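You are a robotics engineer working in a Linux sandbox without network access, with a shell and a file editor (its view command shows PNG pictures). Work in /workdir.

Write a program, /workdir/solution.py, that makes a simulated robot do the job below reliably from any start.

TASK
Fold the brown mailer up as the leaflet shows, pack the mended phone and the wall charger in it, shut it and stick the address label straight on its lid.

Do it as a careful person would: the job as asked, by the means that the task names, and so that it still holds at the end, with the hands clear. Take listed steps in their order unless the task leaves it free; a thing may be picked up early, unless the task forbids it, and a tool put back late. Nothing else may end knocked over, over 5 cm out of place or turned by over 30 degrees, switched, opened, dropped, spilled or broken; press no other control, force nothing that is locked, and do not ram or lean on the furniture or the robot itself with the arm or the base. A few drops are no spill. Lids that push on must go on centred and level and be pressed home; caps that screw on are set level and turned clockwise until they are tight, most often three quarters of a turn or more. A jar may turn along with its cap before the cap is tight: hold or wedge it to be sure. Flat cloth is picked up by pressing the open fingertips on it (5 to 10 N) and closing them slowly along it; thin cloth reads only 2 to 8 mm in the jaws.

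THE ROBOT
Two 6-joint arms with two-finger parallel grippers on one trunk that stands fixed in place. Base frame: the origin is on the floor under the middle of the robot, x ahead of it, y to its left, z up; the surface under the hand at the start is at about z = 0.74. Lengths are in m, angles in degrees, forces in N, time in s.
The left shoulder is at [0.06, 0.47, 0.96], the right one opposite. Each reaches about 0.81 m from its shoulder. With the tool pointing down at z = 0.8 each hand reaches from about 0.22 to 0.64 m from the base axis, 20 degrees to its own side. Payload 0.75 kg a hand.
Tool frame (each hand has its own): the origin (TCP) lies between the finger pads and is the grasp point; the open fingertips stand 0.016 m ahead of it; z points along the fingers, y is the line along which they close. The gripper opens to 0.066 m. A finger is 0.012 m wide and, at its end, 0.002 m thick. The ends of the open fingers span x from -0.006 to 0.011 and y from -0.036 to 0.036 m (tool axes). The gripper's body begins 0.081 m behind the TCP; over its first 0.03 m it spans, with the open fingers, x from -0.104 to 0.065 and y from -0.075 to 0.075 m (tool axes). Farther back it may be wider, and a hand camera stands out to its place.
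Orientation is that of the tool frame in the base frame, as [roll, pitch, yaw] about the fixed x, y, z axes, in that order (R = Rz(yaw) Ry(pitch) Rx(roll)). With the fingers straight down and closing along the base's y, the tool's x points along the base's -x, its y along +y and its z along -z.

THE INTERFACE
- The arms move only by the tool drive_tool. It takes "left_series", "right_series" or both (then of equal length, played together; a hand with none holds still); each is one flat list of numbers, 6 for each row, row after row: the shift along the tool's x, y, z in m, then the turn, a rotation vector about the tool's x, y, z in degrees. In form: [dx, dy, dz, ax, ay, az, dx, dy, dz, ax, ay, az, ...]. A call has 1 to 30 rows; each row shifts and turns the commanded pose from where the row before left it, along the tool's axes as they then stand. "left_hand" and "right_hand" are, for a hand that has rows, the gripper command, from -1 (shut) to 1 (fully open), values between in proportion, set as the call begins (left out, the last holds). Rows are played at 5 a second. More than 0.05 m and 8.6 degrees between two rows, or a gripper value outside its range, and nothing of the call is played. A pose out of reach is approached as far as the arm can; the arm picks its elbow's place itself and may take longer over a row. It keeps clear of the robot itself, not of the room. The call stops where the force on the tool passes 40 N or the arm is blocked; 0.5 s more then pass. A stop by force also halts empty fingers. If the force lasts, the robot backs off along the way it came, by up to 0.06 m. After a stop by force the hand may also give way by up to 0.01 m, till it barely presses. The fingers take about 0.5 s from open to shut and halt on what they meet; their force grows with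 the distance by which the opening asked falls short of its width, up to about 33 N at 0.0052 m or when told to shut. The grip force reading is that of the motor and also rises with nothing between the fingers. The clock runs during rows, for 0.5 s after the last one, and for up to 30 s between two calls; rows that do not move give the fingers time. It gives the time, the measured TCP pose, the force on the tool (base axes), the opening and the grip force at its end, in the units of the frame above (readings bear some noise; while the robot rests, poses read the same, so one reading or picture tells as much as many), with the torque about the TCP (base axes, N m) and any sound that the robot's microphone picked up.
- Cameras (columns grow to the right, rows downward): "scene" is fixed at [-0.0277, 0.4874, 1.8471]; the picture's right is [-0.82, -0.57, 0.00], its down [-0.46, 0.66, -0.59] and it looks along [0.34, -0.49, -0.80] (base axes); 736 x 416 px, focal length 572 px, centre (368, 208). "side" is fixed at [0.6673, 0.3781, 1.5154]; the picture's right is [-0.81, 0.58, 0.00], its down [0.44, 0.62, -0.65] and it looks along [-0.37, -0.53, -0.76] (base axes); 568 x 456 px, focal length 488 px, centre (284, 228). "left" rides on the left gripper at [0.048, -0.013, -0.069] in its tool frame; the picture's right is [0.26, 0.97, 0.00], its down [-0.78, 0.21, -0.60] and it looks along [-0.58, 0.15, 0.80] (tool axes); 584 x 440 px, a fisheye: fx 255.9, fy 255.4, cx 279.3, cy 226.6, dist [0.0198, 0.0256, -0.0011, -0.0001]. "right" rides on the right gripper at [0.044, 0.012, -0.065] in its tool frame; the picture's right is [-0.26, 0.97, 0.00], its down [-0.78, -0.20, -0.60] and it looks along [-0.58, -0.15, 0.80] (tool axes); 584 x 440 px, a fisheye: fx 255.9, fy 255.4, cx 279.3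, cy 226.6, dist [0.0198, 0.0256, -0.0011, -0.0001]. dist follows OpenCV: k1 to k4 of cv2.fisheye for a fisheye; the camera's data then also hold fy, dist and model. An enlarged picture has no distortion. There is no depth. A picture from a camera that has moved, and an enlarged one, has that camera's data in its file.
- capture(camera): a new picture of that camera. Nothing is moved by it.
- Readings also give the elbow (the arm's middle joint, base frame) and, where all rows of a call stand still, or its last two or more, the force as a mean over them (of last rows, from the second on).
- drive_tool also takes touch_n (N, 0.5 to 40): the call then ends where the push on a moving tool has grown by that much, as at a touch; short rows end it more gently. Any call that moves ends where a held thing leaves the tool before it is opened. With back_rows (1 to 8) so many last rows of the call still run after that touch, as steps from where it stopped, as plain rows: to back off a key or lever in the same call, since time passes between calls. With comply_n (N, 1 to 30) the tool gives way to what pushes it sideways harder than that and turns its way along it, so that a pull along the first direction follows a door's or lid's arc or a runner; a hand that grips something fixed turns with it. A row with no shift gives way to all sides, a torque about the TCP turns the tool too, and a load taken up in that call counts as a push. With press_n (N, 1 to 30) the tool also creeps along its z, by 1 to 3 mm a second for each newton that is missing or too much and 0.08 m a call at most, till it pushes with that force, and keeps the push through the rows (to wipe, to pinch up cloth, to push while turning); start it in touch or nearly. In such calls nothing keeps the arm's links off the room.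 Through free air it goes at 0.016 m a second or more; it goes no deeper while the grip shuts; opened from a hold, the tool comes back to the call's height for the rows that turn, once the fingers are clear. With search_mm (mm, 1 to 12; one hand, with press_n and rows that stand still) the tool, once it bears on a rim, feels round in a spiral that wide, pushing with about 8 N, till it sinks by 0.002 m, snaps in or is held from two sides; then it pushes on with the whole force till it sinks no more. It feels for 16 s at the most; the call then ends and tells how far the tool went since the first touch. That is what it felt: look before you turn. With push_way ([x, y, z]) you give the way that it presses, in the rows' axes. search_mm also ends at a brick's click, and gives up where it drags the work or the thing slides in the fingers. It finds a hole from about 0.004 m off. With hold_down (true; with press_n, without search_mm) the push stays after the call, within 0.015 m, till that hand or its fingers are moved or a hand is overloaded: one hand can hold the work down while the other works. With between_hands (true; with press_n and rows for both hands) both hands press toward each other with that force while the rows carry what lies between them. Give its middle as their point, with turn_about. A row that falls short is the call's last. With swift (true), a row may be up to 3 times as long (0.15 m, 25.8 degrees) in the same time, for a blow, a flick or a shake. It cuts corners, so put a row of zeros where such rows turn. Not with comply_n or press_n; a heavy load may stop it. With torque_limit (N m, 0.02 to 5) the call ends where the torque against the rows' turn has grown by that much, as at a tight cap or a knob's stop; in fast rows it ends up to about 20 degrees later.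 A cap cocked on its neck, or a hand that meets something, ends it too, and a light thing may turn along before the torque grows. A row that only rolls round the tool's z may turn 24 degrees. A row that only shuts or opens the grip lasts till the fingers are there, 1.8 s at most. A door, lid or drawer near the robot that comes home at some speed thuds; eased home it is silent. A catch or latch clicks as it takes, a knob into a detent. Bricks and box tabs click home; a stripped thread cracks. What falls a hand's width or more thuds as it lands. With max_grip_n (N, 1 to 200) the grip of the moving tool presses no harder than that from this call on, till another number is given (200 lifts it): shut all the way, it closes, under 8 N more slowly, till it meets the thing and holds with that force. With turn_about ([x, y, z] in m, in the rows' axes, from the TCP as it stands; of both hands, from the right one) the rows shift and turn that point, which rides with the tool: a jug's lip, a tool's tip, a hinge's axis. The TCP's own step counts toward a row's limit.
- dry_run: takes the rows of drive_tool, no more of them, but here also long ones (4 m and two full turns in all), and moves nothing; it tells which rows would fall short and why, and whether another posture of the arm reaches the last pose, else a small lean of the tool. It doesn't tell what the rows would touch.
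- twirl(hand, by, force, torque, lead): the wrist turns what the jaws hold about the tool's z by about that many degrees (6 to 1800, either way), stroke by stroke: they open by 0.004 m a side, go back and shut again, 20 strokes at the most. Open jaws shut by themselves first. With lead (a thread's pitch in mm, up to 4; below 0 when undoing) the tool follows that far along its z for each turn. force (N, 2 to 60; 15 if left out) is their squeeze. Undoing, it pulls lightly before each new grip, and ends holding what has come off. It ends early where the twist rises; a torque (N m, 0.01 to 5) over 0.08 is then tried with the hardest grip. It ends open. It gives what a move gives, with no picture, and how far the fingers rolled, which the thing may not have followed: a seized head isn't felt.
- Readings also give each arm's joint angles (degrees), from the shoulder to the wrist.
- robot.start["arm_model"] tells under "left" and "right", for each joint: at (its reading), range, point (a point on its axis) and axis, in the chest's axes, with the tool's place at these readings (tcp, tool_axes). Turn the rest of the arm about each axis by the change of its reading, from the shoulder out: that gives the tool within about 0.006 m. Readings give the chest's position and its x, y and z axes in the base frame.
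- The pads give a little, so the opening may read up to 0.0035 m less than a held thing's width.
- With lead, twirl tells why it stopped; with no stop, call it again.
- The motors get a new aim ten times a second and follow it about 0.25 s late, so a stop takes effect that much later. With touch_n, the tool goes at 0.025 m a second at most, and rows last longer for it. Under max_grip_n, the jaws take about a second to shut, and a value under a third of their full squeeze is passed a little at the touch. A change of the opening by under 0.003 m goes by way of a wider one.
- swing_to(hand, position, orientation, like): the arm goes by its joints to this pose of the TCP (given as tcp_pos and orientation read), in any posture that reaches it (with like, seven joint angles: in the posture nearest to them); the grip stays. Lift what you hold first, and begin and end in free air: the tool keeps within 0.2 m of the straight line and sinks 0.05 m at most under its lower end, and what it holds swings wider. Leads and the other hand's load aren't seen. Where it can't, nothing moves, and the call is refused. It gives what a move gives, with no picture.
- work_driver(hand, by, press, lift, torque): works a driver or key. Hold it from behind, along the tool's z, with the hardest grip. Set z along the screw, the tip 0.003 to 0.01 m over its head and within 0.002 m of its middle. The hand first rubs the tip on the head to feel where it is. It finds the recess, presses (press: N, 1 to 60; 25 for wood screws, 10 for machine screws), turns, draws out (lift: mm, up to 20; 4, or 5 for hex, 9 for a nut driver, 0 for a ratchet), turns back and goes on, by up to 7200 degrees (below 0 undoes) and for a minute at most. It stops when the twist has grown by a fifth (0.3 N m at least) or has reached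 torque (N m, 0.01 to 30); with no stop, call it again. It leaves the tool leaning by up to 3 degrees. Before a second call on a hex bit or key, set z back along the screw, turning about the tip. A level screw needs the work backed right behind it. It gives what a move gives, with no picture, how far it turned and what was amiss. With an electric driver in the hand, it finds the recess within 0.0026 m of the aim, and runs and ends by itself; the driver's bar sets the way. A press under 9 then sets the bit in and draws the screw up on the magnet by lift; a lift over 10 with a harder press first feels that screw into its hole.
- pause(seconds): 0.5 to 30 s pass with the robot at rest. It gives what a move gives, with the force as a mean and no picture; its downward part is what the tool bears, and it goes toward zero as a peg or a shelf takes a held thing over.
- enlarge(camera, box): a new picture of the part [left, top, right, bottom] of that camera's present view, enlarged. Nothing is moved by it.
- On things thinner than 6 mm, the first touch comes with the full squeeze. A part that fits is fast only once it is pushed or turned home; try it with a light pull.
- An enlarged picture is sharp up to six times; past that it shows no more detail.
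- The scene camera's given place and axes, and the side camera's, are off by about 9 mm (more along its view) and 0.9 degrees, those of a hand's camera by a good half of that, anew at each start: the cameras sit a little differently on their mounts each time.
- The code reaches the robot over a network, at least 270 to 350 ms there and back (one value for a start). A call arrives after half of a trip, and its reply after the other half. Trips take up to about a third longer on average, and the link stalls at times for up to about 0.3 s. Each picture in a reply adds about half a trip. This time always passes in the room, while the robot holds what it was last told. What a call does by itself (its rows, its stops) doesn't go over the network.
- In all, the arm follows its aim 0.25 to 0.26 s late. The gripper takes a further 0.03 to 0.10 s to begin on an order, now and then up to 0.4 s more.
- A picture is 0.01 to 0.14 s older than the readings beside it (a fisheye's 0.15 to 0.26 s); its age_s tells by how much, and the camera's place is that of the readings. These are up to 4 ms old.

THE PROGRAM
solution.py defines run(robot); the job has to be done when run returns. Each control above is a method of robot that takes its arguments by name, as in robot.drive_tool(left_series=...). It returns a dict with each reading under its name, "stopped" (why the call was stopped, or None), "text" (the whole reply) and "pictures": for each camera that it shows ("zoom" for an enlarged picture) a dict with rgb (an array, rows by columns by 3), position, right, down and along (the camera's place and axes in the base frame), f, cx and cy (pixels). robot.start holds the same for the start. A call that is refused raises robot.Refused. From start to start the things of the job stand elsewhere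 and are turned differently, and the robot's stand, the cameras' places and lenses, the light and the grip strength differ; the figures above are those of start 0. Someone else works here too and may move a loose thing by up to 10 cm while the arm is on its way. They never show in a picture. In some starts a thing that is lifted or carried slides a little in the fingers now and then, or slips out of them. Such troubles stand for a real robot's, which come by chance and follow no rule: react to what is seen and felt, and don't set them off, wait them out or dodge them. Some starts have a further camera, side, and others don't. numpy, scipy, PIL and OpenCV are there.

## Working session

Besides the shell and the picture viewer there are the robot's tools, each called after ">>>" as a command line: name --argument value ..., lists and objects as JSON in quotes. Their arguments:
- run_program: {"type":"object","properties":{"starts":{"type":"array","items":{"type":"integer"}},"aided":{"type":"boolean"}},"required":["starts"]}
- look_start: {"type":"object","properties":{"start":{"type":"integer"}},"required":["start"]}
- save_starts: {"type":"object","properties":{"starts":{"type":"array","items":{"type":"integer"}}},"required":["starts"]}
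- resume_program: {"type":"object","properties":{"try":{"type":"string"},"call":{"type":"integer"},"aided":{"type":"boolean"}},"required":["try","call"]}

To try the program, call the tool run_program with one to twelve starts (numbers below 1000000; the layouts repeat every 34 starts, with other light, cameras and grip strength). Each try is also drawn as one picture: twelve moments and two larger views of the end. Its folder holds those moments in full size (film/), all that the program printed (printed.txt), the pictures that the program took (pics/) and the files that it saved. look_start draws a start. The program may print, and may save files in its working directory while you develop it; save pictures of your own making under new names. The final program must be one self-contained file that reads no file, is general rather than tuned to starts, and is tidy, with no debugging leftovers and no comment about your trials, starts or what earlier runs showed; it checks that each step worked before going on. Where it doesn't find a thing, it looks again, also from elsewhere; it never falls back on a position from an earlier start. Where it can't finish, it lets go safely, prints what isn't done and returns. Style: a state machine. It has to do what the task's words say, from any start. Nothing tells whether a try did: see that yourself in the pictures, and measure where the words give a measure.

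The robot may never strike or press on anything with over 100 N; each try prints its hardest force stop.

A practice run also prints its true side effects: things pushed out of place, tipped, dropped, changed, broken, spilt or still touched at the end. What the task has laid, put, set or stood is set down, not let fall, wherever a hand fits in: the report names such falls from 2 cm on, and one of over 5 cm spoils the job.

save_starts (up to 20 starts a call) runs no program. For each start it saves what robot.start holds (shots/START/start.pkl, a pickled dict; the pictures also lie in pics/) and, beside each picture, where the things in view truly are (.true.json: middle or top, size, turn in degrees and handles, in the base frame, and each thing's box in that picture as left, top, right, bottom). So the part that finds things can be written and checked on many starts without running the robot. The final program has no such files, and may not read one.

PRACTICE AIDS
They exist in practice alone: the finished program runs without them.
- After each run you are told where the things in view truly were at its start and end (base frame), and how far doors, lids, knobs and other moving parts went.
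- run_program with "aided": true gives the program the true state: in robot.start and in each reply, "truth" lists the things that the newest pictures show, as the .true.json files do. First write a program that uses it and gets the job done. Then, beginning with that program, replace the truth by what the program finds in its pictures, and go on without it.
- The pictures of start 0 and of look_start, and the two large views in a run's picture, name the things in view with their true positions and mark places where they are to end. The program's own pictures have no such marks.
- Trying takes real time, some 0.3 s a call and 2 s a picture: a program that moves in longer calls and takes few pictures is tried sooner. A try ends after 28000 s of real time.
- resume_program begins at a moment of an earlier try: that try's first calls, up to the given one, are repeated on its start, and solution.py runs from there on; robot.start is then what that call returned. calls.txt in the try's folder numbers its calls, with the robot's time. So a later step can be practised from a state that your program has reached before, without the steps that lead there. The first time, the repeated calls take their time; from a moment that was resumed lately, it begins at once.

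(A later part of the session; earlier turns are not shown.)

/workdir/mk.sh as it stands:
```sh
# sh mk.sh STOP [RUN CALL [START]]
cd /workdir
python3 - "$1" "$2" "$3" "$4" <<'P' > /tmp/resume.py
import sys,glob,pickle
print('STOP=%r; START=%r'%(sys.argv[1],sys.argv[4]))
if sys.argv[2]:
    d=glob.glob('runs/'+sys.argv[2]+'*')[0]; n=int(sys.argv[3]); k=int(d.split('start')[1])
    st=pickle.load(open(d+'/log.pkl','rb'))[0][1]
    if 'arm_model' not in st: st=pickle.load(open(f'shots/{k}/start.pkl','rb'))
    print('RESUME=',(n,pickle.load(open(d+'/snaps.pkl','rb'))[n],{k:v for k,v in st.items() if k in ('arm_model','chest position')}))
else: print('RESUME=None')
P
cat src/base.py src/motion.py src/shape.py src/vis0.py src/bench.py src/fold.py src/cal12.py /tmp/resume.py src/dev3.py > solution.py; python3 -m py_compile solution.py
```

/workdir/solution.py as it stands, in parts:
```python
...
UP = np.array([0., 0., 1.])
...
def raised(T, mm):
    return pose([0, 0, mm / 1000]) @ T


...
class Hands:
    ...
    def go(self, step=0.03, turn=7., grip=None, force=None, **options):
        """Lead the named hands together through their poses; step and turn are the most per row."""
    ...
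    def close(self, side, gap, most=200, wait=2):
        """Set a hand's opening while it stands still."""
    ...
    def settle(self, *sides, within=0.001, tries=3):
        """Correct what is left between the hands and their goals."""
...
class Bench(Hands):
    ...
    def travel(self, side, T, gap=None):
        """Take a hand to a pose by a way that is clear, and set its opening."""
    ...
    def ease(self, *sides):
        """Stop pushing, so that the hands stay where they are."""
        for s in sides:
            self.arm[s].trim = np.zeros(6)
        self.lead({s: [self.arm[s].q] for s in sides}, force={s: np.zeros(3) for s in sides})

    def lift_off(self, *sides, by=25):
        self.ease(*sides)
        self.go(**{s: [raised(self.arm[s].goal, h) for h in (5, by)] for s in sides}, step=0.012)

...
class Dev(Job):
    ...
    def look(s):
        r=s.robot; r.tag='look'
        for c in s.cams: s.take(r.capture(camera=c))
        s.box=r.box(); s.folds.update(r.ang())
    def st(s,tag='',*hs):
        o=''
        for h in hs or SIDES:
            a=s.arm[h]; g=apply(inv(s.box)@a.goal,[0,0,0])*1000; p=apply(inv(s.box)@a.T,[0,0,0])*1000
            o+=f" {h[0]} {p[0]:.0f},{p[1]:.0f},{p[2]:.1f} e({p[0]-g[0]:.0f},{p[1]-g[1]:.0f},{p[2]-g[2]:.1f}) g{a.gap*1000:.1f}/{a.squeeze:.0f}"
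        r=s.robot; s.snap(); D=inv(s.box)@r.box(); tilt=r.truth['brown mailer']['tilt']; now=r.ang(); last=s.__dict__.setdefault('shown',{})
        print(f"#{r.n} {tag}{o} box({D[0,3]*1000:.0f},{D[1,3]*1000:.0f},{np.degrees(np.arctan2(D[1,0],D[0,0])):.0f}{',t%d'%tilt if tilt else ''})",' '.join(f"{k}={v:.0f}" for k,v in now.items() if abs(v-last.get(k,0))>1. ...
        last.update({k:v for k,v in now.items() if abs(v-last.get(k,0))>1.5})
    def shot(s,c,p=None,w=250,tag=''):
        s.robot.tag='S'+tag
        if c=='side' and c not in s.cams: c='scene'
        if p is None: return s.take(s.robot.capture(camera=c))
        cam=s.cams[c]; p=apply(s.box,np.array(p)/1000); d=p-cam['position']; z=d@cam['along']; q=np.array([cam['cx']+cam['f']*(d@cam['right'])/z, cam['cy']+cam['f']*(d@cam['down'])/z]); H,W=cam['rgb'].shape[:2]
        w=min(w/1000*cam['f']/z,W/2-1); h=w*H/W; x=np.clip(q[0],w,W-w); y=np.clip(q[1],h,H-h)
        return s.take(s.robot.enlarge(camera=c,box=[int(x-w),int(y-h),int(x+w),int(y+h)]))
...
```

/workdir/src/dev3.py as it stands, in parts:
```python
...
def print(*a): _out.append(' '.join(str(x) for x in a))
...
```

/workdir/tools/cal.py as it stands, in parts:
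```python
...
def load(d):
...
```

```bash
cd /workdir; cat src/vis0.py src/dev3.py src/cal12.py; cat tools/plan.py tools/o.sh tools/mont.py
```

```text
CARD=0.0026
def mirror(pts): return pts+[(-u,v) for u,v in pts[::-1]]
def build_panels():
    P={}
    def add(name,parent,pivot,axis,poly):
        poly=np.array(poly,float)/1000
        if np.sum(poly[:,0]*np.roll(poly[:,1],-1)-poly[:,1]*np.roll(poly[:,0],-1))<0: poly=poly[::-1]
        P[name]=dict(parent=parent,pivot=np.array([pivot[0]/1000,pivot[1]/1000,CARD/2]),axis=np.array([*axis,0.]),poly=poly)
    add('floor',None,(0,0),(1,0),mirror([(88.3,-51.5),(88.3,51.5)]))
    add('front','floor',(0,-51.5),(-1,0),mirror([(0.01,-100.3),(5.1,-101.7),(8.8,-105.4),(10.2,-110.4),(85,-110.4),(85,-51.5)]))
    add('back','floor',(0,51.5),(1,0),mirror([(85,51.5),(85,110.6)]))
    add('lid','back',(0,110.6),(1,0),mirror([(77,110.6),(77,210.2)]))
    add('tuck','lid',(0,210.2),(1,0),mirror([(72.1,210.2),(72.1,240.7),(70.5,249),(65.7,256.3),(58.5,261),(50,262.7)]))
    for s,n in ((-1,'L'),(1,'R')):
        f=lambda pts,t=1:[(s*u,t*v) for u,v in pts]
        add('outer'+n,'floor',(s*88.3,0),(0,-s),f([(88.3,-51.5),(93,-52.8),(147.3,-52.8),(147.3,52.8),(93,52.8),(88.3,51.5)]))
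        add('top'+n,'outer'+n,(s*147.3,0),(0,-s),f([(147.3,-48.6),(154.1,-48.6),(154.1,48.6),(147.3,48.6)]))
        add('inner'+n,'top'+n,(s*154.1,0),(0,-s),f([(154.1,-48.6),(209.6,-45.5),(209.6,-9.1),(212.6,-7),(212.6,7),(209.6,9.1),(209.6,45.5),(154.1,48.6)]))
        ear=[(85,107.8),(107.7,106.7),(131.5,92.7),(131.5,59.2),(127.3,55),(85,54.5)]
        add('fear'+n,'front',(s*85,0),(0,-s),f(ear,-1))
        add('bear'+n,'back',(s*85,0),(0,-s),f(ear))
        add('wing'+n,'lid',(s*77,0),(0,-s),f([(77,203.3),(126.3,186.2),(126.3,155),(115,136.7),(101.5,122.7),(91.5,117),(77,113.7)]))
    return P
PANELS=build_panels(); NAMES=list(PANELS); HINGES=NAMES[1:]
SLOTS=[np.array([(s*u,v) for u,v in ((78.8,-10.9),(78.8,10.9),(83.4,10.9),(83.4,-10.9))][::s])/1000 for s in (-1,1)]
def panel_poses(ang):
    out={'floor':np.eye(4)}
    for n in HINGES:
        p=PANELS[n]; R=rot(p['axis']*np.radians(ang.get(n,0.)))
        out[n]=out[p['parent']]@pose(p['pivot']-R@p['pivot'],R)
    return out
def apply(T,X): return X@T[:3,:3].T+T[:3,3]
def inv(T): return pose(-T[:3,:3].T@T[:3,3],T[:3,:3].T)
def build_samples(step=0.004):
    rows=[]
    for k,n in enumerate(NAMES):
        own=PANELS[n]; creases=[m for m in HINGES if m==n or PANELS[m]['parent']==n]
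        for poly in [own['poly']]+(SLOTS if n=='floor' else []):
            for a,b in zip(poly,np.roll(poly,-1,0)):
                L=np.linalg.norm(b-a)
                if L<0.0035: continue
                t=(b-a)/L; m=max(1,int(round(L/step)))
                for f in (np.arange(m)+.5)/m:
                    x=a+f*(b-a); crease=-1
                    for c in creases:
                        h=PANELS[c]; d=x-h['pivot'][:2]
                        if abs(d[0]*h['axis'][1]-d[1]*h['axis'][0])<1e-4: crease=NAMES.index(c)
                    rows.append([k,*x,t[1],-t[0],crease])
    r=np.array(rows); return r[:,0].astype(int),r[:,1:3],r[:,3:5],r[:,5].astype(int)
S_PANEL,S_XY,S_OUT,S_CREASE=build_samples()
def inside(poly,xy):
    a=poly[None]; b=np.roll(poly,-1,0)[None]; x=xy[:,:1]; y=xy[:,1:2]
    cross=((a[...,1]>y)!=(b[...,1]>y))&(x<a[...,0]+(y-a[...,1])*(b[...,0]-a[...,0])/(b[...,1]-a[...,1]+1e-12))
    return cross.sum(1)%2==1
class Picture:
    def __init__(s,p):
        s.rgb=p['rgb']; s.f=np.array([p['f'],p.get('fy',p['f'])]); s.c=np.array([p['cx'],p['cy']]); s.dist=p.get('dist') if p.get('model')=='fisheye' else None
        u,_,v=np.linalg.svd(np.column_stack([p['right'],p['down'],p['along']])); s.T=pose(p['position'],u@v)
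        s.img=cv2.GaussianBlur(s.rgb.astype(np.float32),(0,0),0.7); s.h,s.w=s.rgb.shape[:2]
    def project(s,X):
        if s.dist is None: return X[:,:2]/np.maximum(X[:,2:],1e-3)*s.f+s.c-0.5
        r=np.maximum(np.hypot(X[:,0],X[:,1]),1e-9); t=np.arctan2(r,X[:,2]); k=s.dist; t2=t*t
        return X[:,:2]*(t*(1+t2*(k[0]+t2*(k[1]+t2*(k[2]+t2*k[3]))))/r)[:,None]*s.f+s.c-0.5
    def rays(s,px):
        m=(np.asarray(px,float)+0.5-s.c)/s.f
        if s.dist is None: X=np.column_stack([m,np.ones(len(m))]); return X/np.linalg.norm(X,axis=1)[:,None]
        d=np.maximum(np.linalg.norm(m,axis=1),1e-9); t=d.copy(); k=s.dist
        for _ in range(12): t2=t*t; t=d/(1+t2*(k[0]+t2*(k[1]+t2*(k[2]+t2*k[3]))))
        return np.column_stack([m*(np.sin(t)/d)[:,None],np.cos(t)])
    def within(s,X,px,m=4):
        ok=(px[:,0]>m)&(px[:,1]>m)&(px[:,0]<s.w-m)&(px[:,1]<s.h-m)&(X[:,2]>0.01)
        if s.dist is not None: ok&=np.linalg.norm(px-s.c,axis=1)<0.48*s.w
        return ok
    def sample(s,px,img=None):
        return cv2.remap(s.img if img is None else img,px[...,0].astype(np.float32),px[...,1].astype(np.float32),cv2.INTER_LINEAR,borderMode=cv2.BORDER_REPLICATE)
def warmth(c): return (c[...,0]-c[...,2])/(c[...,0]+c[...,2]+20)
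def outline(ang,eye,occ=()):
    """Visible edge samples, in the box frame: points, outward directions, sample numbers."""
    Ts=panel_poses(ang); A=np.array([Ts[n] for n in NAMES])
    facing=np.einsum('kj,kj->k',A[:,:3,2],eye-A[:,:3,3])-CARD/2
    loc=np.column_stack([S_XY,np.where(facing[S_PANEL]>0,CARD,0)])
    X=np.einsum('nij,nj->ni',A[S_PANEL,:3,:3],loc)+A[S_PANEL,:3,3]
    O=np.einsum('nij,nj->ni',A[S_PANEL,:3,:2],S_OUT)
    ray=eye-X; dist=np.linalg.norm(ray,axis=1)
    ok=(np.abs(facing[S_PANEL])>0.12*dist)&(S_CREASE<0)
    for k,n in enumerate(NAMES):
        L=(X-A[k,:3,3])@A[k,:3,:3]; e=(eye-A[k,:3,3])@A[k,:3,:3]
        zf=CARD if facing[k]>0 else 0
        t=(zf-L[:,2])/(e[2]-L[:,2]+1e-12); i=np.flatnonzero(ok&(S_PANEL!=k)&(t*dist>0.001)&(t<1))
        if len(i): ok[i[inside(PANELS[n]['poly'],L[i,:2]+t[i,None]*(e[:2]-L[i,:2]))]]=False
    i=np.flatnonzero(ok); return X[i],O[i],i,loc[i]
def find_edges(pic,px,nrm,reach):
    k=np.arange(-reach-5,reach+5.01); prof=pic.sample(px[:,None]+k[None,:,None]*nrm[:,None])
    red=prof[...,0]; w=warmth(prof)
    g=(red[:,4:-6]-red[:,6:-4])/(red[:,3:-7]+25)
    inner=np.minimum(w[:,2:-8],w[:,:-10]); outer=np.minimum(w[:,8:-2],w[:,10:])
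    score=np.clip(g,0,None)*np.clip((inner-0.08)/0.08,0,1)*(red[:,2:-8]>45)
    peak=(g>=np.roll(g,1,1))&(g>=np.roll(g,-1,1)); peak[:,[0,-1]]=False
    score=np.minimum(score,0.2)*peak*(score>0.05)*np.exp(-0.5*(k[5:-5]/reach)**2)
    j=score.argmax(1); n=np.arange(len(px)); ok=score[n,j]>0; j=np.clip(j,1,g.shape[1]-2)
    a,b,c=g[n,j-1],g[n,j],g[n,j+1]
    return k[5:-5][j]+np.clip(0.5*(a-c)/np.minimum(a-2*b+c,-1e-6),-.5,.5),ok
def fit_camera(pic,T,ang,reaches=(30,20,12,8,5,3,3),sig=(0.01,0.06),mask=None):
    """T: camera pose in the box frame."""
    T0=T.copy()
    for reach in reaches:
        X,O,idx,_=outline(ang,T[:3,3]); W=inv(T); C=apply(W,X); px=pic.project(C)
        Tn=np.cross(O,[0,0,1]); tp=pic.project(apply(W,X+1e-4*Tn))-px; op=pic.project(apply(W,X+1e-4*O))-px
        nrm=tp[:,::-1]*[1,-1]/np.linalg.norm(tp,axis=1)[:,None]; nrm*=np.sign((nrm*op).sum(1))[:,None]
        ok=pic.within(C,px)
        if mask is not None: ok&=pic.sample(px[None],mask)[0]==0
        X,px,nrm,idx=X[ok],px[ok],nrm[ok],idx[ok]; nv=len(X)
        d,ok=find_edges(pic,px,nrm,reach); X,tgt,nrm,idx=X[ok],(px+d[:,None]*nrm)[ok],nrm[ok],idx[ok]
        for it in range(5):
            C=apply(inv(T),X); px=pic.project(C); r=((px-tgt)*nrm).sum(1)
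            G=np.column_stack([((pic.project(C+1e-5*e)-px)*nrm).sum(1)/1e-5 for e in np.eye(3)])
            J=-np.hstack([G,np.cross(C,G)]); sc=max(0.5,reach/3/(1+it/2)); w=1/(1+(r/sc)**2)**2/max(1,reach/4)**2
            D=inv(T0)@T; e0=np.r_[D[:3,3],rotv(D[:3,:3])]; Pw=1/np.repeat(sig,3)**2
            H=J.T@(J*w[:,None])+np.diag(Pw); dx=-np.linalg.solve(H,J.T@(w*r)+Pw*e0); T=T@pose(dx[:3],rot(dx[3:]))
    return T,dict(n=nv,good=int((np.abs(r)<1).sum()),H=H,px=px,r=r,idx=idx,X=X,nrm=nrm)
def draw(pic,T,ang,info=None,scale=1):
    im=cv2.resize(pic.rgb,None,fx=scale,fy=scale,interpolation=cv2.INTER_CUBIC); X,O,idx,_=outline(ang,T[:3,3]); C=apply(inv(T),X); px=pic.project(C)
    for p in px[pic.within(C,px)]: cv2.circle(im,tuple(((p+.5)*scale).astype(int)),1,(255,0,0),-1)
    if info:
        for p in info['px'][np.abs(info['r'])<1]: cv2.circle(im,tuple(((p+.5)*scale).astype(int)),1,(0,255,0),-1)
    return im
def coarse_turn(pic,T,ang,span=9,step=1.5):
    """Turn the camera to where the outline has card inside and table outside."""
    X,O,_,_=outline(ang,T[:3,3]); X,O=X[::2],O[::2]; w=warmth(pic.img)
    m=cv2.GaussianBlur((((w>0.1)&(pic.img[...,0]>50))*1.0-(w<-0.15)).astype(np.float32),(0,0),3)
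    W=inv(T); d=0.03*np.linalg.norm(X-T[:3,3],axis=1)[:,None]; A=apply(W,X-O*d); Bq=apply(W,X+O*d); best=(-1e9,None)
    for c in (-5,0,5):
        for a in np.arange(-span,span+.01,step):
            for b in np.arange(-span,span+.01,step):
                R=rot(np.radians([a,b,c])); Ca=A@R; pa=pic.project(Ca); pb=pic.project(Bq@R); ok=pic.within(Ca,pa)
                v=pic.sample(np.stack([pa,pb]),m); sc=(np.minimum(v[0],-v[1])*ok).clip(0).sum()
                if sc>best[0]: best=(sc,R)
    return T@pose([0,0,0],best[1])
def build_fill(step=0.008):
    out={}
    for n in NAMES:
        poly=PANELS[n]['poly']; lo,hi=poly.min(0),poly.max(0)
        G=np.stack(np.meshgrid(*[np.arange(a+step/2,b,step) for a,b in zip(lo,hi)]),-1).reshape(-1,2)
        xy=np.vstack([G[inside(poly,G)],S_XY[S_PANEL==NAMES.index(n)][::2]]); out[n]=np.column_stack([xy,np.full(len(xy),CARD/2)])
    return out
FILL=build_fill()
def card_points(B,ang,names=NAMES):
    Ts=panel_poses(ang); return np.vstack([apply(B@Ts[n],FILL[n]) for n in names])

import pickle
np.set_printoptions(precision=4,suppress=True,linewidth=170)
_out=[]
def print(*a): _out.append(' '.join(str(x) for x in a))
SHORT={'back wall':'back','front wall':'front','tuck flap':'tuck','lid':'lid'}
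for _n,_s in (('left','L'),('right','R')):
    SHORT.update({_n+' '+a:b+_s for a,b in (('outer wall','outer'),('wall top','top'),('inner wall','inner'),('front ear','fear'),('back ear','bear'),('lid wing','wing'))})
class Spy:
    def __init__(s,robot):
        s.r=robot; s.start=robot.start; s.Refused=robot.Refused; s.log=[('',robot.start)]; s.truth={}; s.tag=''; s.note(robot.start); s.n=0; s.snaps={}
        if 'arm_model' not in s.start: s.start={**s.start,**RESUME[2]}
    def note(s,r):
        for t in r.get('truth') or []: s.truth[t['name'].replace('brown mailer ','')]=t
        s.seen={t['name'].replace('brown mailer ','') for t in r.get('truth') or []}
        if 't' in r: s.t=r['t']
        for k in r:
            if 'sound' in k or 'heard' in k: print('  SOUND',r[k])
        if r.get('stopped'): print('  STOP',r['stopped'][:110])
    def __getattr__(s,n):
        def f(**k):
            r=getattr(s.r,n)(**k); s.log.append((s.tag,r,n,k)); s.note(r); s.n+=1; return r
        return f
    def ang(s): return {SHORT[k]:v['now'] for k,v in s.truth.items() if k in SHORT}
    def box(s):
        A=[];Bp=[]
        for n,t in s.truth.items():
            if n not in s.seen: continue
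            sg=-1 if 'left' in n else 1; n=n.replace('left ','').replace('right ','')
            c={'outer wall':(88.3,0),'back wall':(0,51.5),'front wall':(0,-51.5)}.get(n)
            if c: A.append((sg*c[0]/1000,c[1]/1000)); Bp.append(t['pivot'][:2])
            if n=='brown mailer': A.append((0,0)); Bp.append(t['centre'][:2])
        m=s.truth['brown mailer']
        if len(A)<3: return pose([*m['centre'][:2],.74],rot([0,0,np.radians(m['yaw'])]))
        A=np.array(A)@[1,1j];Bp=np.array(Bp)@[1,1j]; a=np.angle(np.sum((Bp-Bp.mean())*np.conj(A-A.mean()))); t=Bp.mean()-A.mean()*np.exp(1j*a)
        return pose([t.real,t.imag,.74],rot([0,0,a]))
class Dev(Job):
    def __init__(s,robot):
        Job.__init__(s,robot); s.cams={c:{**v,'rgb':np.zeros(v['rgb'].shape[:2]+(0,))} for c,v in robot.start.get('pictures',{}).items() if c in ('scene','side')}
        s.state='place'
        if RESUME:
            arms,d,robot.truth=pickle.loads(RESUME[1]); robot.n=RESUME[0]; robot.note(robot.start); s.__dict__.update(d)
            for h,a in s.arm.items(): a.__dict__.update(arms[h])
            return
        for h,a in s.arm.items():
            a.offset,X,a.base=CAL[h]; a.mount=inv(TIP)@X; s.swing(h,a.posture(s.parking(h,pose(R=axes(-UP,[0,1,0])))))
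    def snap(s): s.robot.snaps[s.robot.n]=pickle.dumps(({h:{k:v for k,v in a.__dict__.items() if k!='chain'} for h,a in s.arm.items()},{k:v for k,v in s.__dict__.items() if k not in ('arm','robot')},s.robot.truth))
    def look(s):
        r=s.robot; r.tag='look'
        for c in s.cams: s.take(r.capture(camera=c))
        s.box=r.box(); s.folds.update(r.ang())
    def st(s,tag='',*hs):
        o=''
        for h in hs or SIDES:
            a=s.arm[h]; g=apply(inv(s.box)@a.goal,[0,0,0])*1000; p=apply(inv(s.box)@a.T,[0,0,0])*1000
            o+=f" {h[0]} {p[0]:.0f},{p[1]:.0f},{p[2]:.1f} e({p[0]-g[0]:.0f},{p[1]-g[1]:.0f},{p[2]-g[2]:.1f}) g{a.gap*1000:.1f}/{a.squeeze:.0f}"
        r=s.robot; s.snap(); D=inv(s.box)@r.box(); tilt=r.truth['brown mailer']['tilt']; now=r.ang(); last=s.__dict__.setdefault('shown',{})
        print(f"#{r.n} {tag}{o} box({D[0,3]*1000:.0f},{D[1,3]*1000:.0f},{np.degrees(np.arctan2(D[1,0],D[0,0])):.0f}{',t%d'%tilt if tilt else ''})",' '.join(f"{k}={v:.0f}" for k,v in now.items() if abs(v-last.get(k,0))>1.5))
        last.update({k:v for k,v in now.items() if abs(v-last.get(k,0))>1.5})
    def shot(s,c,p=None,w=250,tag=''):
        s.robot.tag='S'+tag
        if c=='side' and c not in s.cams: c='scene'
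        if p is None: return s.take(s.robot.capture(camera=c))
        cam=s.cams[c]; p=apply(s.box,np.array(p)/1000); d=p-cam['position']; z=d@cam['along']; q=np.array([cam['cx']+cam['f']*(d@cam['right'])/z, cam['cy']+cam['f']*(d@cam['down'])/z]); H,W=cam['rgb'].shape[:2]
        w=min(w/1000*cam['f']/z,W/2-1); h=w*H/W; x=np.clip(q[0],w,W-w); y=np.clip(q[1],h,H-h)
        return s.take(s.robot.enlarge(camera=c,box=[int(x-w),int(y-h),int(x+w),int(y+h)]))
def run(robot):
    robot=Spy(robot); job=Dev(robot)
    try:
        if START: job.state=START
        while job.state not in (STOP,None):
            job.snap(); print(f'== #{robot.n} {job.state}'); job.state=getattr(job,job.state)()
        job.snap(); print(f'== #{robot.n} {job.state}',{k:round(v) for k,v in robot.ang().items() if abs(v)>1})
    except Exception:
        import traceback,sys; print([(f.name,f.lineno) for f in traceback.extract_tb(sys.exc_info()[2])][1:],repr(sys.exc_info()[1])[:200])
    finally:
        pickle.dump(robot.log,open('log.pkl','wb')); pickle.dump(robot.snaps,open('snaps.pkl','wb')); open('out.txt','w').write('\n'.join(_out)+'\n')
CAL={'left':(np.array([-0.001807, 0.008044, -0.004628, 0.001402, 0.005498, 0.102144]),np.array([[0.262576, -0.777437, -0.571529, 0.04493], [0.964911, 0.211099, 0.156155, -0.016737], [-0.000751, -0.592477, 0.805587, -0.070393], [0.0, 0.0, 0.0, 1.0]]),np.array([[0.999979, 0.002117, -0.006187, 0.004969], [-0.002119, 0.999998, -0.000287, 0.00022], [0.006186, 0.0003, 0.999981, -0.001377], [0.0, 0.0, 0.0, 1.0]])),'right':(np.array([-0.021899, -0.001024, -0.013182, 0.072854, 0.026291, -0.016998]),np.array([[-0.260061, -0.767645, -0.585739, 0.040038], [0.965521, -0.214115, -0.148069, 0.007311], [-0.011751, -0.60405, 0.79686, -0.059299], [0.0, 0.0, 0.0, 1.0]]),np.array([[0.999999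, 0.000252, 0.001174, -0.00082], [-0.000246, 0.999986, -0.005304, 0.002669], [-0.001176, 0.005304, 0.999985, -0.001932], [0.0, 0.0, 0.0, 1.0]]))}
MODEL={'arm_model': {'left': {'at': [54.65, 29.93, 0.01, 55.28, 0.01, 96.22, 54.3], 'range': [[-175.0, 175.0], [-104.0, 70.0], [0.0, 0.0], [2.0, 178.0], [-175.0, 175.0], [-105.0, 126.0], [-175.0, 175.0]], 'point': [[0.06, 0.47, -0.0481], [0.06, 0.47, 0.0], [0.06, 0.47, 0.0], [0.1765, 0.3058, 0.2303], [0.2918, 0.1433, 0.247], [0.3494, 0.062, 0.2554], [0.3479, 0.0641, 0.1506]], 'axis': [[0.0, 0.0, -1.0], [0.8156, 0.5786, 0.0], [0.0, 0.0, 0.0], [0.8156, 0.5786, 0.0], [-0.5766, 0.8128, -0.0836], [0.8156, 0.5786, -0.0003], [0.0146, -0.0202, 0.9997]], 'slides': [False, False, False, False, False, False, False], 'tcp': [0.3466, 0.066, 0.0557], 'tool_axes': [[-0.9999, 0.0052, 0.014], [0.0054, 0.9998, 0.0201], [-0.0138, 0.0202, -0.9997]]}, 'right': {'at': [39.03, 1.0, 0.0, 88.14, -0.02, 91.97, 38.79], 'range': [[-175.0, 175.0], [-104.0, 70.0], [0.0, 0.0], [2.0, 178.0], [-175.0, 175.0], [-105.0, 126.0], [-175.0, 175.0]], 'point': [[0.06, -0.47, -0.048], [0.06, -0.47, 0.0], [0.06, -0.47, 0.0], [0.1103, -0.4292, 0.2989], [0.2657, -0.3033, 0.3019], [0.3433, -0.2403, 0.3034], [0.3418, -0.2416, 0.1987]], 'axis': [[0.0, 0.0, 1.0], [-0.6298, 0.7768, 0.0], [0.0, 0.0, 0.0], [-0.6298, 0.7768, 0.0], [0.7767, 0.6297, 0.015], [-0.6298, 0.7768, -0.0004], [-0.0148, -0.0125, -0.9998]], 'slides': [False, False, False, False, False, False, False], 'tcp': [0.3405, -0.2428, 0.1037], 'tool_axes': [[-0.9999, -0.0033, 0.014], [-0.0035, 0.9999, -0.0125], [-0.014, -0.0125, -0.9998]]}}, 'chest position': [-0.0001, -0.0, 0.96]}
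import sys; RESUME=None
for f in ('base','motion','shape','vis0','bench','cal12'): exec(open(f'/workdir/src/{f}.py').read())
import pickle
np.set_printoptions(precision=0,suppress=True,linewidth=170)
class R_: start=pickle.load(open('/workdir/shots/12/start.pkl','rb'))
g=Bench(R_)
def setbox(x,y,yaw): g.box=pose([x,y,TABLE],rot([0,0,np.radians(yaw)]))
setbox(.36,-.03,-90)
def ik(s,T):
    q=g.arm[s].posture(T)
    return None if q is None else np.degrees(q)
def report(tag,ang,B=None,**hands):
    X=card_points(g.box if B is None else B,ang); o=tag
    for s,(T,gap) in hands.items():
        Pts=hand_points(T,gap); low=Pts[Pts[:,2]<.862]
        o+=f' | {s[0]} q{ik(s,T)} card {hand_distance(T,gap,X,False).min()*1000:.0f} tab {(Pts[40:,2].min()-TABLE)*1000:.0f} x {low[:,0].min()*1000 if len(low) else 999:.0f}'
    if len(hands)==2:
        (A,a),(Bq,b)=hands.values(); o+=f' | hh {min(hand_distance(A,a,hand_points(Bq,b)).min(),hand_distance(Bq,b,hand_points(A,a)).min())*1000:.0f}'
    print(o)
def score(s,T,gap,X,H=None,hg=.003):
    q=ik(s,T)
    if q is None: return -99,None
    P=hand_points(T,gap); low=P[P[:,2]<.862]
    c=[hand_distance(T,gap,X).min()*1000,(P[40:,2].min()-TABLE)*1000-5,(low[:,0].min()-.18)*1000 if len(low) else 99,q[4]-5,172-abs(q[5]),68-q[1]]
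    if H is not None: c.append(min(hand_distance(T,gap,hand_points(H,hg)).min(),hand_distance(H,hg,P).min())*1000-5)
    return min(c),np.array(c)
d=$(ls -d /workdir/runs/* | tail -1); echo $d; cat $d/out.txt; tail -5 $d/printed.txt
import sys,pickle,cv2,numpy as np,glob
def lastrun(k=-1): return sorted(glob.glob('/workdir/runs/*'))[k]
def pics(d):
    log=pickle.load(open(d+'/log.pkl','rb'))
    return [(tag,c,p,r) for tag,r,*_ in log[0 if len(sys.argv)>6 else 1:] for c,p in r.get("pictures",{}).items() if tag!="look" or len(sys.argv)>6]
def montage(ims,cols,w=640,h=None,out='/workdir/view/a.png',tags=None):
    h=h or int(max(w*i.shape[0]/i.shape[1] for i in ims)); cells=[]
    for k,i in enumerate(ims):
        s=min(w/i.shape[1],h/i.shape[0]); j=cv2.resize(i,None,fx=s,fy=s,interpolation=cv2.INTER_AREA if s<1 else cv2.INTER_CUBIC)
        c=np.zeros((h,w,3),np.uint8); c[:min(h,j.shape[0]),:min(w,j.shape[1])]=j[:h,:w]
        if tags: cv2.putText(c,str(tags[k]),(4,18),0,0.55,(255,255,0),2)
        cells.append(c)
    while len(cells)%cols: cells.append(cells[0]*0)
    cv2.imwrite(out,np.vstack([np.hstack(cells[i:i+cols]) for i in range(0,len(cells),cols)])[:,:,::-1])
if __name__=='__main__':
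    d=lastrun() if sys.argv[1]=='-' else glob.glob('/workdir/runs/'+sys.argv[1]+'*')[0]
    P=pics(d)
    idx=np.arange(len(P)); idx=eval('idx['+sys.argv[2]+']'); cols=int(sys.argv[3]); w=int(sys.argv[4]) if len(sys.argv)>4 else 520
    gam=float(sys.argv[5]) if len(sys.argv)>5 else 0.8
    montage([(255*(P[i][2]['rgb']/255)**gam).astype(np.uint8) for i in idx],cols,w,tags=[f'{i} {P[i][0]}' for i in idx]); print(len(P))
```

```bash
cd /workdir; cat runs/053_start12/out.txt | tail -70; ls runs/053_start12 runs/053_start12/pics | head -50
```

```text
== #137 fold_ears
#145 holds l -45,-52,34.6 e(3,1,2.6) g1.8/32 box(0,0,-0) back=89 front=90
#148 shifted l -45,-52,34.7 e(-0,0,0.1) g1.8/33 box(0,0,-0) 
#159 bear r 55,32,24.1 e(2,3,1.5) g0.0/25 box(0,0,0) back=77 bearR=149
#162 rest r 138,14,59.7 e(0,-1,-1.9) g0.0/26 box(0,0,0) bearR=80
#172 fear r 54,-31,23.8 e(-0,-3,2.0) g0.0/26 box(0,0,0) fearR=159
#175 rest r 136,-16,60.5 e(-1,-1,0.2) g0.0/26 box(0,0,0) fearR=86
#182 righted r 127,97,82.5 e(0,7,5.5) g0.0/26 box(0,0,0) back=93
== #182 fold_sides
#186 lifted l -56,-52,69.3 e(-0,2,0.8) g1.8/32 r 234,-5,24.0 e(-1,7,2.0) g0.0/26 box(-3,-0,-0,t15) outerL=5 topL=2 innerL=2 back=90 front=80
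#187 under l -56,-52,69.7 e(-0,1,1.1) g1.8/33 r 183,-6,22.8 e(1,6,0.8) g0.0/26 box(-3,-1,0,t16) 
#189 lowered l -45,-52,34.5 e(-0,1,-0.1) g1.9/33 r 180,-5,45.3 e(1,7,0.6) g0.0/25 box(-1,1,1) outerL=1 front=89 innerR=9 topR=10 outerR=26
#192 up l -45,-52,34.5 e(-0,1,-0.1) g1.8/33 r 143,-6,87.1 e(-1,7,3.6) g0.0/26 box(0,0,-0,t2) back=85 front=91 outerR=56 fearR=87 bearR=84
#195 up l -45,-52,34.4 e(-0,1,-0.1) g1.8/33 r 92,-7,102.5 e(-1,5,3.3) g0.0/25 box(0,0,-0) front=89 innerR=6 topR=7 outerR=86 fearR=89 bearR=89
== #195 roll
#201 roll r 107,-4,76.2 e(3,4,-1.2) g44.7/0 box(0,0,-0) topR=10 outerR=90
#204 roll r 100,-3,69.8 e(5,4,-0.2) g44.4/0 box(0,0,-0) innerR=10 topR=41 bearR=90
#207 roll r 95,-4,61.5 e(3,4,-0.5) g44.4/0 box(0,0,-0) topR=86
#210 roll r 95,-4,58.8 e(3,4,-0.2) g44.6/0 box(0,0,-0) innerR=8 topR=93
#213 roll r 76,-5,59.9 e(3,2,-0.1) g48.3/0 box(0,0,-0) innerR=6 topR=86
#216 roll r 71,-4,52.0 e(0,4,2.0) g48.3/0 box(0,0,-0) innerR=10 topR=94
#219 roll r 72,-5,40.3 e(-1,3,2.3) g42.3/0 box(0,0,0) innerR=27 topR=98
#222 roll r 75,-5,28.0 e(-3,2,2.0) g34.4/0 box(0,0,0) innerR=46
#225 roll r 77,-6,20.8 e(-3,2,2.8) g25.0/1 box(0,0,0) innerR=60
#228 roll r 78,-6,20.1 e(-5,2,6.1) g21.5/18 box(0,0,0) innerR=67 topR=95
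#231 roll r 79,-6,20.1 e(-6,3,9.1) g21.4/18 box(0,0,0) innerR=70 topR=93
#234 squeezed r 79,-6,20.1 e(-6,3,9.1) g20.9/18 box(0,0,0) 
#239 free r 84,-4,80.5 e(0,2,-0.5) g39.9/0 box(0,0,0) innerR=40 topR=58 outerR=52 fearR=86 bearR=83
== #241 next {'topL': 1, 'bearL': -28, 'innerL': 2, 'fearL': -6, 'back': 86, 'front': 89, 'innerR': 40, 'topR': 58, 'outerR': 52, 'fearR': 86, 'bearR': 83, 'wingR': 1}
runs/053_start12:
calls.txt
film
film.png
log.pkl
out.txt
pics
printed.txt
snaps.pkl
solution.py

runs/053_start12/pics:
166_side.json
166_side.png
167_scene.json
167_scene.png
168_side.json
168_side.png
173_scene.json
173_scene.png
174_side.json
174_side.png
176_scene.json
176_scene.png
177_side.json
177_side.png
188_scene.json
188_scene.png
189_side.json
189_side.png
191_scene.json
191_scene.png
192_side.json
192_side.png
202_scene.json
202_scene.png
203_side.json
203_side.png
205_scene.json
205_scene.png
206_side.json
206_side.png
213_scene.json
213_scene.png
214_side.json
214_side.png
215_scene.json
215_scene.png
216_side.json
216_side.png
```

View /workdir/runs/003_start8/pics/001_zoom.png

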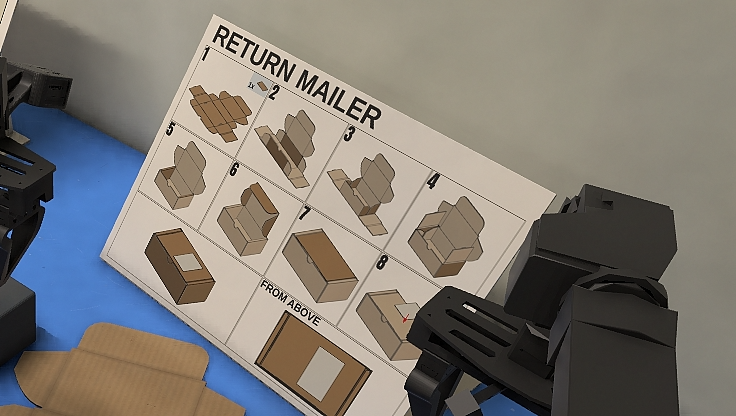

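```bash
cd /workdir; sh mk.sh next 053 225 probe; cat >> solution.py <<'E'
def probe(self):
    s='right'
    at = lambda u, z, lean, gap: self.at(s, [u, -8, z], (lean, -6), 90, (-1, 0), gap)
    for u,z,gap,f in ((70,23,20,-1),(74,26,14,-1),(78,27,8,-1),(79,27,0,0),(79,22,0,3),(79,17,0,6)):
        self.go(**{s: at(u, z, 0, max(gap,9))}, grip={s: gap / 1000}, force={s: -f * UP}, step=0.008, max_grip_n=12, sliding=True, wait=2)
        self.look(); self.st('roll', s)
    self.ease(s)
    self.close(s,.016); self.look(); self.st('eased',s)
    self.shot('side', [80, 0, 50], 110)
    self.close(s, 0.03); self.look(); self.st('open',s)
    self.go(**{s: raised(self.arm[s].goal, 70)})
    self.look(); self.st('free',s); self.shot('side', [80, 0, 50], 110)
    return 'next'
Dev.probe=probe
E
```

```text
(no output)
```

>>> resume_program --try "runs/053_start12" --call 225 --aided true

```text
start 12: the program ran to its end; ended at 333 s after 30 calls; force stops 0; side effects: rp mailer front is still touched; picture: runs/054_start12/film.png
truly, at the start (base frame, m): brown mailer middle [0.332, -0.066, 0.741], turned -85.0 degrees; mended phone middle [0.288, -0.341, 0.748], turned -37.0 degrees; brown mailer inside top [0.336, -0.066, 0.743], turned -85.0 degrees; wall charger middle [0.555, -0.262, 0.749], turned -54.0 degrees; address label middle [0.515, 0.187, 0.815], turned -56.0 degrees; brown mailer left outer wall middle [0.321, 0.051, 0.741], turned to -0.0 degrees (shut 90.0, open 0.0); brown mailer left wall top middle [0.318, 0.084, 0.741], turned to -0.0 degrees (shut 90.0, open 0.0); brown mailer left back ear middle [0.401, 0.048, 0.741], turned to 0.0 degrees (shut 90.0, open 0.0); brown mailer left inner wall middle [0.315, 0.116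, 0.741], turned to -0.0 degrees (shut 90.0, open 0.0); brown mailer left front ear middle [0.243, 0.034, 0.741], turned to -0.0 degrees (shut 90.0, open 0.0); brown mailer left lid wing middle [0.483, 0.046, 0.741], turned to 0.0 degrees (shut 90.0, open 0.0); brown mailer back wall middle [0.412, -0.059, 0.741], turned to -0.0 degrees (shut 90.0, open 0.0); brown mailer front wall middle [0.251, -0.073, 0.741], turned to 0.0 degrees (shut 90.0, open 0.0); brown mailer right inner wall middle [0.348, -0.248, 0.741], turned to -0.0 degrees (shut 90.0, open 0.0); brown mailer right wall top middle [0.345, -0.217, 0.741], turned to -0.0 degrees (shut 90.0, open 0.0); brown mailer right outer wall middle [0.342, -0.184, 0.741], turned to -0.0 degrees (shut 90.0, open 0.0)
truly, at the end (base frame, m): brown mailer middle [0.351, -0.021, 0.742], turned -90.0 degrees; mended phone middle [0.288, -0.341, 0.748], turned -37.0 degrees; brown mailer inside top [0.355, -0.022, 0.743], turned -90.0 degrees; wall charger middle [0.555, -0.262, 0.749], turned -54.0 degrees; address label middle [0.515, 0.187, 0.815], turned -56.0 degrees; brown mailer right wall top middle [0.35, -0.107, 0.801], turned to 78.0 degrees (shut 90.0, open 0.0); brown mailer left front ear middle [0.298, 0.086, 0.77], turned to -5.9 degrees (shut 90.0, open 0.0); brown mailer front wall middle [0.299, -0.021, 0.771], turned to 89.0 degrees (shut 90.0, open 0.0); brown mailer right lid wing middle [0.409, -0.12, 0.85], turned to 1.3 degrees (shut 90.0, open 0.0); brown mailer right inner wall middle [0.35, -0.103, 0.773], turned to 101.2 degrees (shut 90.0, open 0.0); brown mailer right outer wall middle [0.35, -0.11, 0.771], turned to 89.6 degrees (shut 90.0, open 0.0); brown mailer right back ear middle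 [0.381, -0.107, 0.771], turned to 89.4 degrees (shut 90.0, open 0.0); brown mailer left outer wall middle [0.352, 0.097, 0.742], turned to 0.8 degrees (shut 90.0, open 0.0); brown mailer lid middle [0.41, -0.022, 0.85], turned to 0.4 degrees (shut 90.0, open 0.0); brown mailer left wall top middle [0.352, 0.129, 0.742], turned to 1.1 degrees (shut 90.0, open 0.0); brown mailer back wall middle [0.405, -0.022, 0.771], turned to 86.0 degrees (shut 90.0, open 0.0)
truly, parts that move: brown mailer left outer wall turns from 90 (shut) to 0 (open) degrees: -0 at the start, -0.1 to 5 on the way, 0.8 at the end; brown mailer left wall top turns from 90 (shut) to 0 (open) degrees: -0 at the start, -0.5 to 2.3 on the way, 1.1 at the end; brown mailer left back ear turns from 90 (shut) to 0 (open) degrees: 0 at the start, -28.4 to 0 on the way, -28.3 at the end; brown mailer left inner wall turns from 90 (shut) to 0 (open) degrees: -0 at the start, -0 to 0.6 on the way, 0.6 at the end; brown mailer left front ear turns from 90 (shut) to 0 (open) degrees: -0 at the start, -6 to -0 on the way, -5.9 at the end; brown mailer left lid wing turns from 90 (shut) to 0 (open) degrees: 0 at the start, 0 to 0.3 on the way, 0.3 at the end; brown mailer back wall turns from 90 (shut) to 0 (open) degrees: -0 at the start, -0 to 92.7 on the way, 86 at the end; brown mailer front wall turns from 90 (shut) to 0 (open) degrees: 0 at the start, 0 to 92.1 on the way, 89 at the end
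```

```bash
cd /workdir; sh tools/o.sh
```

```text
/workdir/runs/054_start12
== #225 probe
#228 roll r 78,-7,21.2 e(-2,2,-1.8) g22.0/9 box(0,0,-0,t2) innerR=72 topR=91
#231 roll r 80,-8,23.6 e(-0,-0,-2.4) g17.7/9 box(0,0,0,t3) front=91 innerR=90 topR=79
#234 roll r 83,-9,24.5 e(0,-1,-2.5) g12.9/8 box(0,0,-0,t3) innerR=110 topR=70
#237 roll r 84,-8,24.7 e(1,-0,-2.3) g8.6/14 box(0,0,0,t3) 
#240 roll r 84,-8,22.1 e(0,-0,0.1) g8.6/14 box(0,0,0,t2) 
#243 roll r 84,-6,19.3 e(1,2,2.3) g8.6/14 box(0,0,0) front=90 innerR=104 topR=76
#247 eased r 82,-2,23.2 e(-3,6,3.9) g16.0/0 box(0,0,0) innerR=102
#251 open r 80,-0,24.4 e(-4,7,5.1) g29.8/0 box(0,0,0) topR=78
#254 free r 84,-3,92.4 e(-1,3,3.2) g29.8/0 box(0,0,-0) 
== #255 next {'topL': 1, 'bearL': -28, 'innerL': 2, 'fearL': -6, 'back': 86, 'front': 89, 'innerR': 101, 'topR': 78, 'outerR': 90, 'fearR': 89, 'bearR': 89, 'wingR': 1}
```

```bash
cd /workdir; python3 - <<'E'
import pickle
L=pickle.load(open('runs/054_start12/log.pkl','rb'))
for i,(tag,r,*x) in enumerate(L[1:]):
    if x[0]=='drive_tool': print(i+226,[k for k in r if not k.startswith(('left_','right_'))], [l for l in r['text'].split('\n') if 'click' in l.lower() or 'sound' in l.lower() or 'hear' in l.lower()])
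print(L[4][1]['text'][:1500])
E
python3 tools/mont.py - : 2 640
```

```text
226 ['stopped', 'text', 't', "right joints allow a turn about the tool's z of", 'chest position', 'chest axes', 'truth', 'pictures'] []
229 ['stopped', 'text', 't', "right joints allow a turn about the tool's z of", 'chest position', 'chest axes', 'truth', 'pictures'] []
232 ['stopped', 'text', 't', "right joints allow a turn about the tool's z of", 'chest position', 'chest axes', 'truth', 'pictures'] []
235 ['stopped', 'text', 't', "right joints allow a turn about the tool's z of", 'chest position', 'chest axes', 'truth', 'pictures'] []
238 ['stopped', 'text', 't', "right joints allow a turn about the tool's z of", 'chest position', 'chest axes', 'truth', 'pictures'] []
241 ['stopped', 'text', 't', "right joints allow a turn about the tool's z of", 'chest position', 'chest axes', 'truth', 'pictures'] []
244 ['stopped', 'text', 't', "right joints allow a turn about the tool's z of", 'chest position', 'chest axes', 'truth', 'pictures'] []
245 ['stopped', 'text', 't', "right joints allow a turn about the tool's z of", 'chest position', 'chest axes', 'truth', 'pictures'] []
249 ['stopped', 'text', 't', "right joints allow a turn about the tool's z of", 'chest position', 'chest axes', 'truth', 'pictures'] []
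252 ['stopped', 'text', 't', "right joints allow a turn about the tool's z of", 'chest position', 'chest axes', 'truth', 'pictures'] []
t: 314.2
left_tcp_pos: [0.2993, 0.0339, 0.7901]
left_orientation: [-176.2, -25.1, -97.9]
left_force: [-0.9, 1.8, 10.8]
left_mean force: [-0.62, 0.9, 10.25]
left_torque: [-0.4, -0.03, 0.1]
left_finger_gap: 0.0018
left_finger_force: 32.8
left_joint angles: [55.9, 32.3, 0.0, 102.5, 31.2, 26.9, 113.1]
left_elbow: [0.1791, 0.2949, 1.181]
right_tcp_pos: [0.3384, -0.0987, 0.78]
right_orientation: [178.2, -9.1, 3.3]
right_force: [2.7, 9.5, -9.6]
right_mean force: [4.36, 10.42, -9.65]
right_torque: [0.22, -0.14, -0.08]
right_finger_gap: 0.0177
right_finger_force: 9.3
right_joint angles: [56.8, 35.0, 0.0, 95.4, -11.7, 46.2, -118.6]
right_elbow: [0.1808, -0.2849, 1.1725]
right joints allow a turn about the tool's z of: [290.0, -50.0]
chest position: [-0.0001, -0.0, 0.96]
chest axes: [[1.0, 0.0, 0.0001], [0.0, 1.0, 0.0], [-0.0001, 0.0, 1.0]]
2
```

View /workdir/view/a.png

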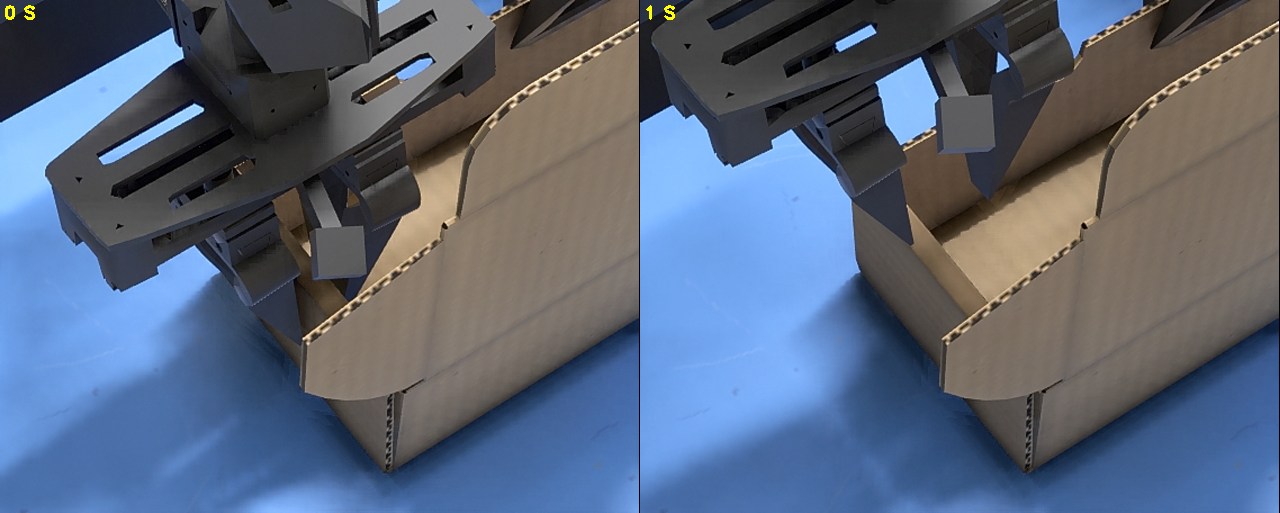

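```bash
cd /workdir; sh mk.sh next 054 254 probe; cat >> solution.py <<'E'
def probe(self):
    s='right'
    at = lambda z: self.at(s, [84, -8, z], (12, -6), 0)
    self.travel(s, at(85), 0)
    self.go(**{s: at(70)}, step=.006); self.settle(s); self.st('over',s)
    self.go(**{s: at(62)}, step=.003)
    for f in (3,6,10,15):
        self.go(force={s: -f*UP}, wait=1)
        self.look(); self.st('press %d'%f, s)
    self.lift_off(s)
    self.look(); self.st('free',s); self.shot('side', [80, 0, 50], 110)
    return 'next'
Dev.probe=probe
E
```

```text
(no output)
```

>>> resume_program --try "runs/054_start12" --call 254 --aided true

```text
start 12: the program ran to its end; ended at 358 s after 23 calls; force stops 0; side effects: rp mailer front is still touched; picture: runs/055_start12/film.png
truly, at the start (base frame, m): brown mailer middle [0.332, -0.066, 0.741], turned -85.0 degrees; mended phone middle [0.288, -0.341, 0.748], turned -37.0 degrees; brown mailer inside top [0.336, -0.066, 0.743], turned -85.0 degrees; wall charger middle [0.555, -0.262, 0.749], turned -54.0 degrees; address label middle [0.515, 0.187, 0.815], turned -56.0 degrees; brown mailer left outer wall middle [0.321, 0.051, 0.741], turned to -0.0 degrees (shut 90.0, open 0.0); brown mailer left wall top middle [0.318, 0.084, 0.741], turned to -0.0 degrees (shut 90.0, open 0.0); brown mailer left back ear middle [0.401, 0.048, 0.741], turned to 0.0 degrees (shut 90.0, open 0.0); brown mailer left inner wall middle [0.315, 0.116, 0.741], turned to -0.0 degrees (shut 90.0, open 0.0); brown mailer left front ear middle [0.243, 0.034, 0.741], turned to -0.0 degrees (shut 90.0, open 0.0); brown mailer left lid wing middle [0.483, 0.046, 0.741], turned to 0.0 degrees (shut 90.0,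 open 0.0); brown mailer back wall middle [0.412, -0.059, 0.741], turned to -0.0 degrees (shut 90.0, open 0.0); brown mailer front wall middle [0.251, -0.073, 0.741], turned to 0.0 degrees (shut 90.0, open 0.0); brown mailer right inner wall middle [0.348, -0.248, 0.741], turned to -0.0 degrees (shut 90.0, open 0.0); brown mailer right wall top middle [0.345, -0.217, 0.741], turned to -0.0 degrees (shut 90.0, open 0.0); brown mailer right outer wall middle [0.342, -0.184, 0.741], turned to -0.0 degrees (shut 90.0, open 0.0)
truly, at the end (base frame, m): brown mailer middle [0.351, -0.022, 0.742], turned -91.0 degrees; mended phone middle [0.288, -0.341, 0.748], turned -37.0 degrees; brown mailer inside top [0.355, -0.022, 0.743], turned -91.0 degrees; wall charger middle [0.555, -0.262, 0.749], turned -54.0 degrees; address label middle [0.515, 0.187, 0.815], turned -56.0 degrees; brown mailer right wall top middle [0.35, -0.107, 0.801], turned to 80.5 degrees (shut 90.0, open 0.0); brown mailer left front ear middle [0.298, 0.086, 0.769], turned to -5.9 degrees (shut 90.0, open 0.0); brown mailer front wall middle [0.299, -0.021, 0.771], turned to 88.9 degrees (shut 90.0, open 0.0); brown mailer right lid wing middle [0.408, -0.121, 0.85], turned to 1.3 degrees (shut 90.0, open 0.0); brown mailer right inner wall middle [0.35, -0.103, 0.773], turned to 98.8 degrees (shut 90.0, open 0.0); brown mailer right outer wall middle [0.35, -0.11, 0.771], turned to 89.6 degrees (shut 90.0, open 0.0); brown mailer right front ear middle [0.32, -0.106, 0.77], turned to 89.4 degrees (shut 90.0, open 0.0); brown mailer right back ear middle [0.381, -0.107, 0.771], turned to 89.4 degrees (shut 90.0, open 0.0); brown mailer left outer wall middle [0.352, 0.096, 0.742], turned to 0.8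 degrees (shut 90.0, open 0.0); brown mailer lid middle [0.41, -0.022, 0.85], turned to 0.4 degrees (shut 90.0, open 0.0); brown mailer left wall top middle [0.353, 0.129, 0.742], turned to 1.1 degrees (shut 90.0, open 0.0)
truly, parts that move: brown mailer left outer wall turns from 90 (shut) to 0 (open) degrees: -0 at the start, -0 to 1.6 on the way, 0.8 at the end; brown mailer left wall top turns from 90 (shut) to 0 (open) degrees: -0 at the start, -0 to 1.2 on the way, 1.1 at the end; brown mailer left back ear turns from 90 (shut) to 0 (open) degrees: 0 at the start, 0 to 0 on the way, 0 at the end; brown mailer left inner wall turns from 90 (shut) to 0 (open) degrees: -0 at the start, -0 to -0 on the way, -0 at the end; brown mailer left front ear turns from 90 (shut) to 0 (open) degrees: -0 at the start, -5.9 to -0 on the way, -5.9 at the end; brown mailer left lid wing turns from 90 (shut) to 0 (open) degrees: 0 at the start, 0 to 0 on the way, 0 at the end; brown mailer back wall turns from 90 (shut) to 0 (open) degrees: -0 at the start, -0 to 86.1 on the way, 86 at the end; brown mailer front wall turns from 90 (shut) to 0 (open) degrees: 0 at the start, 0 to 91.4 on the way, 88.9 at the end
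```

```bash
cd /workdir; sh tools/o.sh
```

```text
/workdir/runs/055_start12
== #254 probe
#259 over r 83,-8,70.6 e(-1,0,0.6) g0.1/26 box(0,0,-0) 
#263 press 3 r 84,-9,61.3 e(0,-0,-0.7) g0.1/26 box(0,0,0) innerR=100 topR=79
#266 press 6 r 84,-8,61.2 e(0,-0,-0.8) g0.1/26 box(0,0,0) 
#269 press 10 r 84,-8,61.2 e(0,-1,-0.8) g0.1/26 box(0,0,0) 
#272 press 15 r 84,-8,61.2 e(0,-1,-0.8) g0.1/26 box(0,0,0) 
#276 free r 81,-6,90.8 e(-3,3,4.7) g0.1/26 box(0,0,-0) 
== #277 next {'topL': 1, 'bearL': -28, 'innerL': 2, 'fearL': -6, 'back': 86, 'front': 89, 'innerR': 99, 'topR': 80, 'outerR': 90, 'fearR': 89, 'bearR': 89, 'wingR': 1}
```

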